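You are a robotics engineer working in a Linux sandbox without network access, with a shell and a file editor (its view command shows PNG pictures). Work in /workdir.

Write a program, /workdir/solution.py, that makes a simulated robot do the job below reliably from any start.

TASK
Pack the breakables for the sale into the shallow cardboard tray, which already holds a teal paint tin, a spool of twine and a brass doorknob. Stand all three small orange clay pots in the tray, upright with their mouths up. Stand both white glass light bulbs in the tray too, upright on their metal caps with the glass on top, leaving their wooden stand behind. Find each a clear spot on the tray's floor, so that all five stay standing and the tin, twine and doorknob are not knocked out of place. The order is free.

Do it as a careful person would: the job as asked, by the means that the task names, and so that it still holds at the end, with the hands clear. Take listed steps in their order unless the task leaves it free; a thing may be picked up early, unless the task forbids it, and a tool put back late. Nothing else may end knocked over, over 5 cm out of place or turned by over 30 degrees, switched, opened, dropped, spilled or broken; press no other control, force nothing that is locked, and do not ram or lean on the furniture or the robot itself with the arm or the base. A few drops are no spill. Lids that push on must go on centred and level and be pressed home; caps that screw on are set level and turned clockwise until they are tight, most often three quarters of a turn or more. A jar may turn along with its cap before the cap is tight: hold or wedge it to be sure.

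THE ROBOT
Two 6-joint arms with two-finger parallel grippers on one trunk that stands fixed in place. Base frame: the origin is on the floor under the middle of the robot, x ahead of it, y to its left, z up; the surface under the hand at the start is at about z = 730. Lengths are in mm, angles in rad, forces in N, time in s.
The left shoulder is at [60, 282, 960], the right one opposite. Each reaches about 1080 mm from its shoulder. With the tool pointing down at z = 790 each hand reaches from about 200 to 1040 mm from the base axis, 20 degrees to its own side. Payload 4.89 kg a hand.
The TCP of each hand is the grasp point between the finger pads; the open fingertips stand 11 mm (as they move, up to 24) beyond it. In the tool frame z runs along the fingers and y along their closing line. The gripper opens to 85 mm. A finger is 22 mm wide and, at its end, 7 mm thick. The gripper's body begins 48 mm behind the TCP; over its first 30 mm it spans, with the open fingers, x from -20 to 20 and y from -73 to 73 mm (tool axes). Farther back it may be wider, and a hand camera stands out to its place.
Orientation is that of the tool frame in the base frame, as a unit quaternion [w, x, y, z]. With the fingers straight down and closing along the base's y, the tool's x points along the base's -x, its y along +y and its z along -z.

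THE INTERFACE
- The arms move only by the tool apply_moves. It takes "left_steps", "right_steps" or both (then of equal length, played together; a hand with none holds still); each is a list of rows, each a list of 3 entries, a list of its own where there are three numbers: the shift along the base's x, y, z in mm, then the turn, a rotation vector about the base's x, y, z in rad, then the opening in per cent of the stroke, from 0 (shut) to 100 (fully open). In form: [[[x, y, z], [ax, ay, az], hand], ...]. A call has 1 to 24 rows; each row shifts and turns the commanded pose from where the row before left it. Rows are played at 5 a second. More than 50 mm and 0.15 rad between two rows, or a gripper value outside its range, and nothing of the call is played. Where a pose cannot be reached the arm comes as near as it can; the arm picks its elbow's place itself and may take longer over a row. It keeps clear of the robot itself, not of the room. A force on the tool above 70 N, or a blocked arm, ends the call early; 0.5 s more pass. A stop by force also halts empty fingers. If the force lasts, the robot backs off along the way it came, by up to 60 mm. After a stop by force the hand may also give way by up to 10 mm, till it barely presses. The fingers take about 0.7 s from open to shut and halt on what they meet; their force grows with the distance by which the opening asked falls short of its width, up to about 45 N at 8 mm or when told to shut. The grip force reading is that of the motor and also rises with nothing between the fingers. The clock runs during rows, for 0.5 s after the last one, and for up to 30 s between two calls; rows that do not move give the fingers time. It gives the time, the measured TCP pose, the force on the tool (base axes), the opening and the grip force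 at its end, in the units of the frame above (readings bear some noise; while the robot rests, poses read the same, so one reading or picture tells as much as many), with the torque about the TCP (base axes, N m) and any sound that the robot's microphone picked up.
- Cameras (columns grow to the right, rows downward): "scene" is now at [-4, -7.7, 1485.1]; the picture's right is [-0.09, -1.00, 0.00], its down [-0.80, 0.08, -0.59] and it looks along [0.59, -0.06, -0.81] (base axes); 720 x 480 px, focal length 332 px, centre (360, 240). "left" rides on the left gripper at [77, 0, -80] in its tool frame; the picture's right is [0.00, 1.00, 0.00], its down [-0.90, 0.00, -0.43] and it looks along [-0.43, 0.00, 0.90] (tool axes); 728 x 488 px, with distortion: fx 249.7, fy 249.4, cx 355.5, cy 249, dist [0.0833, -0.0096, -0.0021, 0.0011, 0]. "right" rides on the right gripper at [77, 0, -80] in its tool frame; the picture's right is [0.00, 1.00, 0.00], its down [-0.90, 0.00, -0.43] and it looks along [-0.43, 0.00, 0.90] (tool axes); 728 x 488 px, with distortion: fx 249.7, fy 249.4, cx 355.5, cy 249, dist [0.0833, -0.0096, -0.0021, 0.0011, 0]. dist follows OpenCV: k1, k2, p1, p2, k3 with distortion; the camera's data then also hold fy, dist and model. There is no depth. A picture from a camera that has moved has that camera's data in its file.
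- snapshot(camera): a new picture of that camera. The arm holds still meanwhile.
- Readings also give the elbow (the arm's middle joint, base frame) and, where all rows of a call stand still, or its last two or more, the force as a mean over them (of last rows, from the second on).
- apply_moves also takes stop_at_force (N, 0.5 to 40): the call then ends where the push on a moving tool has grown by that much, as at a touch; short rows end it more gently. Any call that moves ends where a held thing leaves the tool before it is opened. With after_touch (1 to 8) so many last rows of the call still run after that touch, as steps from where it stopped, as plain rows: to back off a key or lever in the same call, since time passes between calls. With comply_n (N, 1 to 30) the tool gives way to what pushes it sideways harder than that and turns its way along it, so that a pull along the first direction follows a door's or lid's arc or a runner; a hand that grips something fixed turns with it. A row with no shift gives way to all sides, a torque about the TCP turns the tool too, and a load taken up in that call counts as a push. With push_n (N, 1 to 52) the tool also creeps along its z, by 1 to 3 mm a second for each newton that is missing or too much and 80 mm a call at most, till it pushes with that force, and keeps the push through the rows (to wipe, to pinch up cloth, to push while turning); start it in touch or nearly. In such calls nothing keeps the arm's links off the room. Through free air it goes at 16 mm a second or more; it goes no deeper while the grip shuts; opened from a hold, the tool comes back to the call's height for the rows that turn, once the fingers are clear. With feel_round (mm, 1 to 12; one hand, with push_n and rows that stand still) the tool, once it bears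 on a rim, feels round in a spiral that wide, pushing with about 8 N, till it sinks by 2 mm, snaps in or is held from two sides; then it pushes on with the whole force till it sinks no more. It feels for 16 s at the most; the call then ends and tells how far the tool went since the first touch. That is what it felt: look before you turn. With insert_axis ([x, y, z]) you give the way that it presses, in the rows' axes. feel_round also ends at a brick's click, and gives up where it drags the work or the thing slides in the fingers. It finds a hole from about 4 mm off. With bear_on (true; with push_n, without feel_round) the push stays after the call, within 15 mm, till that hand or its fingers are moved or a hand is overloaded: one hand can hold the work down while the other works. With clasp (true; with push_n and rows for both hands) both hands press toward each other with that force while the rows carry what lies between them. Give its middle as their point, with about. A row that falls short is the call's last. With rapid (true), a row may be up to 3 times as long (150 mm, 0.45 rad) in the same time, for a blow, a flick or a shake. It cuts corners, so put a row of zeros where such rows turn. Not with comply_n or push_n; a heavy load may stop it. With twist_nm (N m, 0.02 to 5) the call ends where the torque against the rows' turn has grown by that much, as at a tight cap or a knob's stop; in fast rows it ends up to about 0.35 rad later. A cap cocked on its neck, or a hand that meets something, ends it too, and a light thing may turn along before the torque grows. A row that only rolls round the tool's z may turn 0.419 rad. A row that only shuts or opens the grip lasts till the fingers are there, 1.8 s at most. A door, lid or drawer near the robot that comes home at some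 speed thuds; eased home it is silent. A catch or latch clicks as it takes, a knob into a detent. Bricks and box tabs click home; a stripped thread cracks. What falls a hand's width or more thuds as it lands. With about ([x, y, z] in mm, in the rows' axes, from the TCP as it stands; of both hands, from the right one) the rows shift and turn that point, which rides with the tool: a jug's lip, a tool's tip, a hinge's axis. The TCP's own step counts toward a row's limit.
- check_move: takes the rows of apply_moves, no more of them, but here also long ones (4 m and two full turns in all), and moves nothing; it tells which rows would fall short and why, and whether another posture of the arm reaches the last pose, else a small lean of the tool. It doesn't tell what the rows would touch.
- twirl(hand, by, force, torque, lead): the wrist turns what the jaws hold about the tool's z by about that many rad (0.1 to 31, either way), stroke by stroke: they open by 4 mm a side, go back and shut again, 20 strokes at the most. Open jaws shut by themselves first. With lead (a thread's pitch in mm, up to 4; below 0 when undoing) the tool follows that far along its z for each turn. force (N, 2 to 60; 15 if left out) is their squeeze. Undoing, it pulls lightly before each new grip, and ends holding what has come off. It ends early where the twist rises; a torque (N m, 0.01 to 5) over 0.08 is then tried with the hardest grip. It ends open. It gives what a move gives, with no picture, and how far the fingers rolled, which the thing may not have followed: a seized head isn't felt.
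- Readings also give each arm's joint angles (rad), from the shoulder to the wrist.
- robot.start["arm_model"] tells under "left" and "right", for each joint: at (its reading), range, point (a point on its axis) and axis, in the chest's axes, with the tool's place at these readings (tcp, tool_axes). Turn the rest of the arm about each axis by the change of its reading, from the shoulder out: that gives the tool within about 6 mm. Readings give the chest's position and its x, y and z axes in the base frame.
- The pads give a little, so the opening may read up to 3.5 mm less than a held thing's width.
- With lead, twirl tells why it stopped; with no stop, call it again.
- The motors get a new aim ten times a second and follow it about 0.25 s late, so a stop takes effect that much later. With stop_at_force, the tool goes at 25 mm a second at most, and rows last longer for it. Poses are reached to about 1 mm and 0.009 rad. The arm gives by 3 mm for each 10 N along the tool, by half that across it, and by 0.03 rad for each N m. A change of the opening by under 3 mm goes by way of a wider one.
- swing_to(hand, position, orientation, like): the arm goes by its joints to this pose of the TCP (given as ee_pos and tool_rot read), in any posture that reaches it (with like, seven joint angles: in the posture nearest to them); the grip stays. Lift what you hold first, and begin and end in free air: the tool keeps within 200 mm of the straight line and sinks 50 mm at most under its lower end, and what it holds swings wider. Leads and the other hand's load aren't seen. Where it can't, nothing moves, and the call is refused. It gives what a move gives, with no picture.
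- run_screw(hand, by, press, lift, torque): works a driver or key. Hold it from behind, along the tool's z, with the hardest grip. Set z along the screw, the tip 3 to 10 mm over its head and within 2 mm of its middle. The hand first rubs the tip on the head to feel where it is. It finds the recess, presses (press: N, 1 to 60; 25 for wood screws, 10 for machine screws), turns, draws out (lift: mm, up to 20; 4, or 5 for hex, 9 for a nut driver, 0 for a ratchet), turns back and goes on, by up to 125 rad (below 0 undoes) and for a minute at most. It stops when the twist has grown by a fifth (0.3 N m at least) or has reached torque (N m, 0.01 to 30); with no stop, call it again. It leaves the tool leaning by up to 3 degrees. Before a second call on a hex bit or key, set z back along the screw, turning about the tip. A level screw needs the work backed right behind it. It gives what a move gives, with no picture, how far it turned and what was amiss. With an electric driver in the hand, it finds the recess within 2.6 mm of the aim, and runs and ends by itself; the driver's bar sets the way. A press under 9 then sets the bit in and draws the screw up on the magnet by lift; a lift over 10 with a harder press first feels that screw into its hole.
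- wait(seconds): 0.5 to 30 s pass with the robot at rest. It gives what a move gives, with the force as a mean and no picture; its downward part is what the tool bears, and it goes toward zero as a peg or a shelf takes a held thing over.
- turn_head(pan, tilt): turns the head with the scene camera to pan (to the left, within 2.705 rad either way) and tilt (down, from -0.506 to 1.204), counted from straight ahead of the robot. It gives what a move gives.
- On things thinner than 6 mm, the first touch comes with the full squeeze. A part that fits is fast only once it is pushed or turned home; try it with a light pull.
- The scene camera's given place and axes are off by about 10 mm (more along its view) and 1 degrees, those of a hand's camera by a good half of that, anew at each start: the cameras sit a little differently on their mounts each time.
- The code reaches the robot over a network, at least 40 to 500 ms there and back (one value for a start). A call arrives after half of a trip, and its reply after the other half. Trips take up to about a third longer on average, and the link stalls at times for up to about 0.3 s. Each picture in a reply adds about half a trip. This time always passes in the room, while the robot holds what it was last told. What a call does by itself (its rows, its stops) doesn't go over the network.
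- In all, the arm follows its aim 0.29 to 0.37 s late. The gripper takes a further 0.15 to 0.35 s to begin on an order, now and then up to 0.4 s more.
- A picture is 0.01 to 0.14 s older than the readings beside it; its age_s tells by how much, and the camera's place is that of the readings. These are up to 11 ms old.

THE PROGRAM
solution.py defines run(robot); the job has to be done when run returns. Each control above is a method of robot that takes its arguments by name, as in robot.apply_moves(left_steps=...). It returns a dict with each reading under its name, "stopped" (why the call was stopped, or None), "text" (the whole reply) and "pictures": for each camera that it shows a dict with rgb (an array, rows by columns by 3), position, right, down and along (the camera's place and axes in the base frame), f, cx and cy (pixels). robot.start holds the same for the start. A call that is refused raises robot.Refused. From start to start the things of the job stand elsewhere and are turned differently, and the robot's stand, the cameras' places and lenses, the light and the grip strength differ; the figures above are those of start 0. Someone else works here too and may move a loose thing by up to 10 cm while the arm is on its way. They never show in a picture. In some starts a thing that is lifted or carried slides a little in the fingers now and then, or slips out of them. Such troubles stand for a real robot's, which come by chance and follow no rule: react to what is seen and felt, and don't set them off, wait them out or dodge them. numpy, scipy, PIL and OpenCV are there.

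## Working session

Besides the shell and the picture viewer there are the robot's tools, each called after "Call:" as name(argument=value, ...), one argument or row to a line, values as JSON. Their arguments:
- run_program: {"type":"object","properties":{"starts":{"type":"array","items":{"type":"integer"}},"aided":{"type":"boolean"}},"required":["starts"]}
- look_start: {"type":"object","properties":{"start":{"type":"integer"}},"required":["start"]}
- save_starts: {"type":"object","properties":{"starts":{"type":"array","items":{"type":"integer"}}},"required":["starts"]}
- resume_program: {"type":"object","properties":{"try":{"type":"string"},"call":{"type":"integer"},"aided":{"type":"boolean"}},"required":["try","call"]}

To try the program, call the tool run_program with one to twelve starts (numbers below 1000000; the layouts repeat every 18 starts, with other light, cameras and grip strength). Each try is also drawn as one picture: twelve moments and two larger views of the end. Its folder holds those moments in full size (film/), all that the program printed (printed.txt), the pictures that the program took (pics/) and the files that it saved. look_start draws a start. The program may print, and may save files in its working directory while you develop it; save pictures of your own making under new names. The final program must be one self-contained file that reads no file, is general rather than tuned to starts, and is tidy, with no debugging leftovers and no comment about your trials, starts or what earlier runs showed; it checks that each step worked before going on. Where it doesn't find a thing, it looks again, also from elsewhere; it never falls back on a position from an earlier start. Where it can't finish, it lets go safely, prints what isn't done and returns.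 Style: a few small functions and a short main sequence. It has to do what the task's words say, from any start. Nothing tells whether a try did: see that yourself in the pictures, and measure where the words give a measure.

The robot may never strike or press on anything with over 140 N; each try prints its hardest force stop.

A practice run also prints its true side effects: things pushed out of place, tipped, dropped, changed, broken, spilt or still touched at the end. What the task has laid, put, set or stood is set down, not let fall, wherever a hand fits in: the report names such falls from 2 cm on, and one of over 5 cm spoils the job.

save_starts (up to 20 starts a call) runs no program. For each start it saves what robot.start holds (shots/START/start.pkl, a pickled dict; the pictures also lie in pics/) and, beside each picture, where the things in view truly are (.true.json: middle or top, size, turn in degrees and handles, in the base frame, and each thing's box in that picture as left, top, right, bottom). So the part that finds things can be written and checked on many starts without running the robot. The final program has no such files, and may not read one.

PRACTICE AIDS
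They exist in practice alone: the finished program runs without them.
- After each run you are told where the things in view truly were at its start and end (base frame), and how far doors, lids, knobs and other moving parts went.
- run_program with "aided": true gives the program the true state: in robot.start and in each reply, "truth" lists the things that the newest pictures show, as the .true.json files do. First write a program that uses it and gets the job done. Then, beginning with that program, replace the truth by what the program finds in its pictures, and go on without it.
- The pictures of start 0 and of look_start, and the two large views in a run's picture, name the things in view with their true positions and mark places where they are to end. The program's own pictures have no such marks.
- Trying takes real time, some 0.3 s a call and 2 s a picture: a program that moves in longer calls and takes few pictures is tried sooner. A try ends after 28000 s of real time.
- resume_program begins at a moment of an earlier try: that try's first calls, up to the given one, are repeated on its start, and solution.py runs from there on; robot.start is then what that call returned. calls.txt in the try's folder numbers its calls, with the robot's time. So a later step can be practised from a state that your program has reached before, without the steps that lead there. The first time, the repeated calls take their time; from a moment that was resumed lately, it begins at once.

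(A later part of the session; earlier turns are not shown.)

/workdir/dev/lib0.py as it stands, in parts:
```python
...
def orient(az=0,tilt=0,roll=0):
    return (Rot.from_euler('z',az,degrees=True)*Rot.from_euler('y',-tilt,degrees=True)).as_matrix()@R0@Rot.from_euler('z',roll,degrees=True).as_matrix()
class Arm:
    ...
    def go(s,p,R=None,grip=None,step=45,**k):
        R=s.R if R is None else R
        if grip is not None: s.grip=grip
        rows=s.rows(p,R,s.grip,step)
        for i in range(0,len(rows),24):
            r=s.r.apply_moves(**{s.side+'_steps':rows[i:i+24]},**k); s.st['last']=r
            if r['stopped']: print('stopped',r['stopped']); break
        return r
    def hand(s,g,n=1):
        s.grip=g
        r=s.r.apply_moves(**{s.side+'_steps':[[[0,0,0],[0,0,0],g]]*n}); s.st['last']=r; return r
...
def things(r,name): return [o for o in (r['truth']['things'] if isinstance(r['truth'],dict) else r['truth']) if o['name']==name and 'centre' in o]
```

View /workdir/v.png

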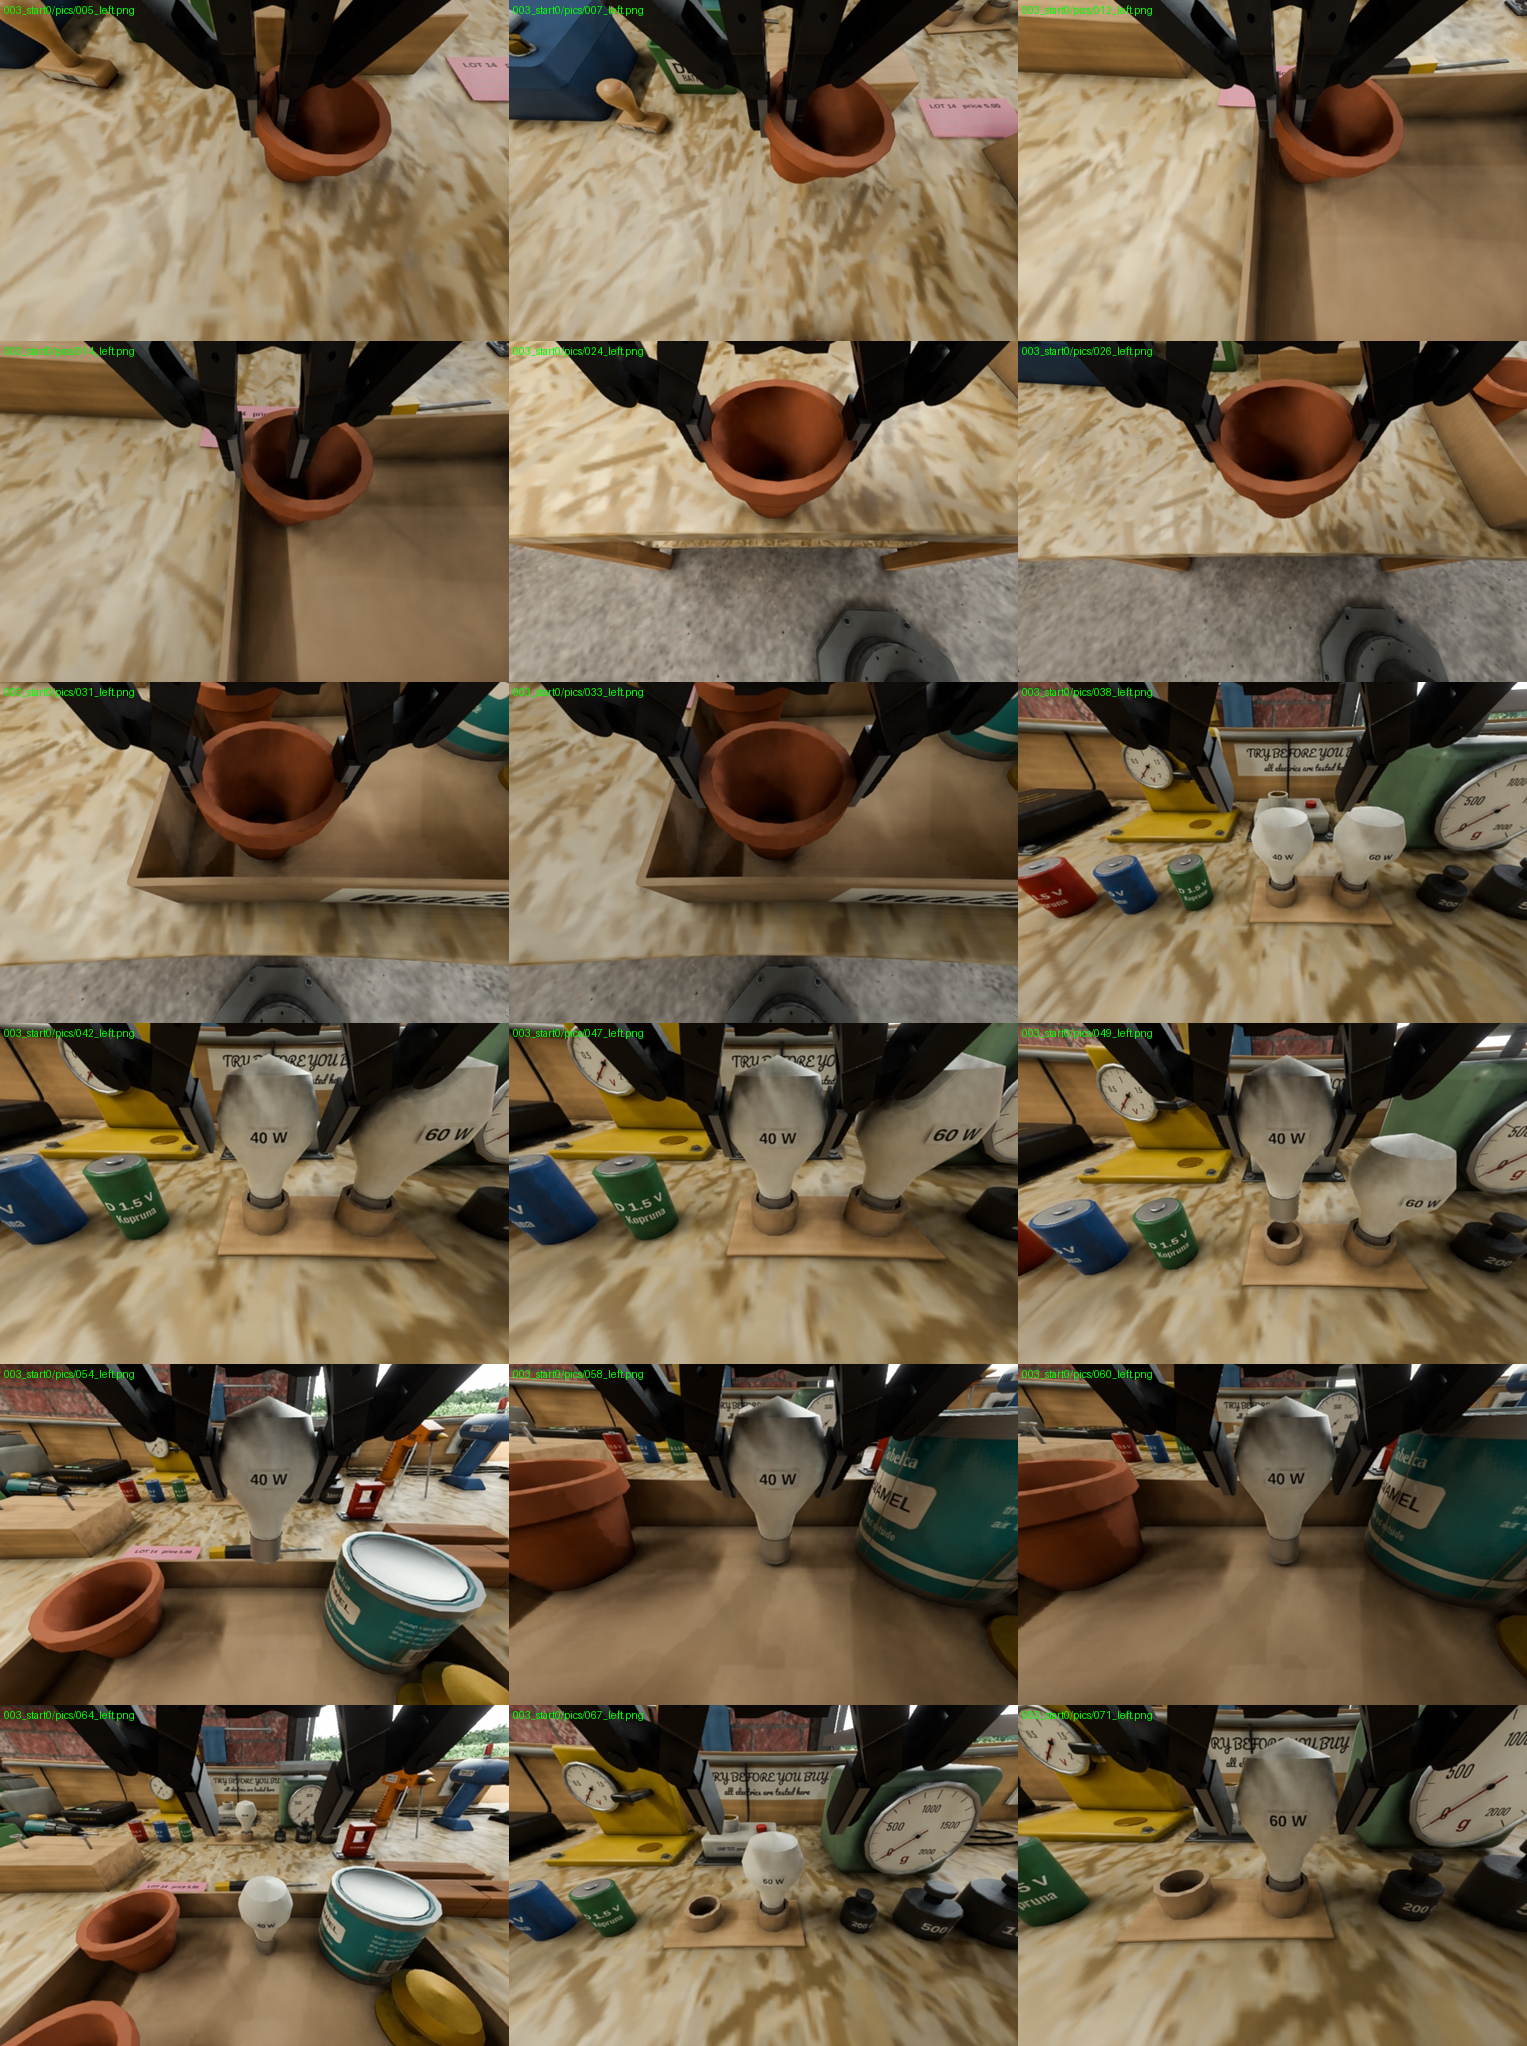

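```bash
cd /workdir; cat > dev/e3.py <<'EOF'
class Spy:
    def __init__(s,robot): s._r=robot; s.start=robot.start; s.n=0; s.prev={}
    def __getattr__(s,name):
        f=getattr(s._r,name)
        def call(**k):
            r=f(**k); s.n+=1
            line=f'#{s.n} {name} t={r.get("time")}'
            for side in ('left','right'):
                if side+'_steps' in k and 'time' in r:
                    line+=f' {side} n={len(k[side+"_steps"])} p={r[side+"_ee_pos"]} w={r[side+"_width"]} gf={r[side+"_gripper_force"]} F={r[side+"_contact_force"]}'
            if r['stopped']: line+=' STOP '+r['stopped'][:110]
            extra=[l for l in r['text'].split('\n') if 'sound' in l or 'heard' in l or 'thud' in l]
            print(line,*extra)
            cur={(o['name'],tuple(o['centre']),o.get('tilt')) for o in r.get('truth',[]) if 'centre' in o and o['name'] in('clay pot','light bulb','cob tray','enamel tin','twine spool','brass doorknob')}
            new=[c for c in cur if c not in s.prev]
            for c in new: s.prev[c]=1
            if new: print('        new:',new)
            return r
        return call
def near(robot,cam,name,p):
    r=robot.snapshot(camera=cam)
    o=min(things(r,name),key=lambda o:np.linalg.norm(np.array(o['centre'][:2])-p[:2]))
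    return np.array(o['centre']),o['tilt']
def run(robot):
    robot=Spy(robot)
    st={'last':robot.start}
    L=Arm(robot,'left',st); Rr=Arm(robot,'right',st)
    park={'left':[450,450,1000],'right':[450,-450,1000]}
    T=np.array([o['top'] for o in robot.start['truth'] if o['name']=='cob tray' and 'top' in o][0])
    pots=sorted([np.array(o['centre']) for o in things(robot.start,'clay pot')],key=lambda p:p[1])
    bulbs=[np.array(o['centre']) for o in things(robot.start,'light bulb')]
    L.go(park['left'])
    for p,spot in zip(pots,([-52,-45],[-52,125],[-30,40])):
        A=Rr if p[1]<T[1] else L
        for attempt in range(3):
            A.go([p[0],p[1],900],orient(),grip=100)
            p,tl=near(robot,A.side,'clay pot',p)
            if tl>20: print('LYING'); break
            A.go([p[0],p[1],830]); A.go([p[0],p[1],828])
            q,tl=near(robot,A.side,'clay pot',p)
            if np.linalg.norm(q-p)>3: p=q; print('MOVED'); continue
            A.go([p[0],p[1],p[2]+20],step=10,stop_at_force=5)
            A.hand(78,2)
            r=A.go(A.p+[0,0,85])
            if not r['stopped']: r=A.go([T[0]+spot[0],T[1]+spot[1],875])
            if not r['stopped']: r=A.go([T[0]+spot[0],T[1]+spot[1],830])
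            if r['stopped'] or r[A.side+'_width']<70:
                print('LOST'); A.hand(100,3); p,tl=near(robot,A.side,'clay pot',A.p); A.go(A.p+[0,0,60]); continue
            A.go([T[0]+spot[0],T[1]+spot[1],780],step=4,stop_at_force=3)
            A.hand(100); A.go(A.p+[0,0,100]); break
        if A is Rr: A.go(park['right'])
    for p,spot in zip(bulbs,([62,105],[62,0])):
        A=L
        az=np.degrees(np.arctan2(p[1]-282,p[0]-60))
        R=orient(az,33); z=R[:,2]
        for attempt in range(3):
            g=np.array([p[0],p[1],p[2]+23.])
            A.go(g-70*z+[-50,0,50],R,grip=86); A.go(g-70*z)
            q,tl=near(robot,A.side,'light bulb',p)
            if tl>20: print('LYING'); break
            if np.linalg.norm(q-p)>3: p=q; print('MOVED'); continue
            A.go(g,step=15); A.go(g); A.hand(58,2)
            r=A.go(A.p+[0,0,35],step=10)
            if not r['stopped']: r=A.go(A.p+[-50,0,60])
            if not r['stopped']: r=A.go([T[0]+spot[0],T[1]+spot[1],905],orient(0,33))
            if not r['stopped']: r=A.go([T[0]+spot[0],T[1]+spot[1],835])
            near(robot,A.side,'light bulb',A.p)
            if r['stopped'] or r[A.side+'_width']<53:
                print('LOST'); A.hand(86,3); p,tl=near(robot,A.side,'light bulb',A.p); A.go(A.p+[0,0,60]); continue
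            A.go([T[0]+spot[0],T[1]+spot[1],795],step=3,stop_at_force=2)
            A.hand(84,2); A.go(A.p-60*A.R[:,2]); A.go(A.p+[0,0,70]); break
    L.go(park['left'],orient())
    robot.snapshot(camera='scene')
EOF
cat dev/lib0.py dev/e3.py > solution.py
```

```text
(no output)
```

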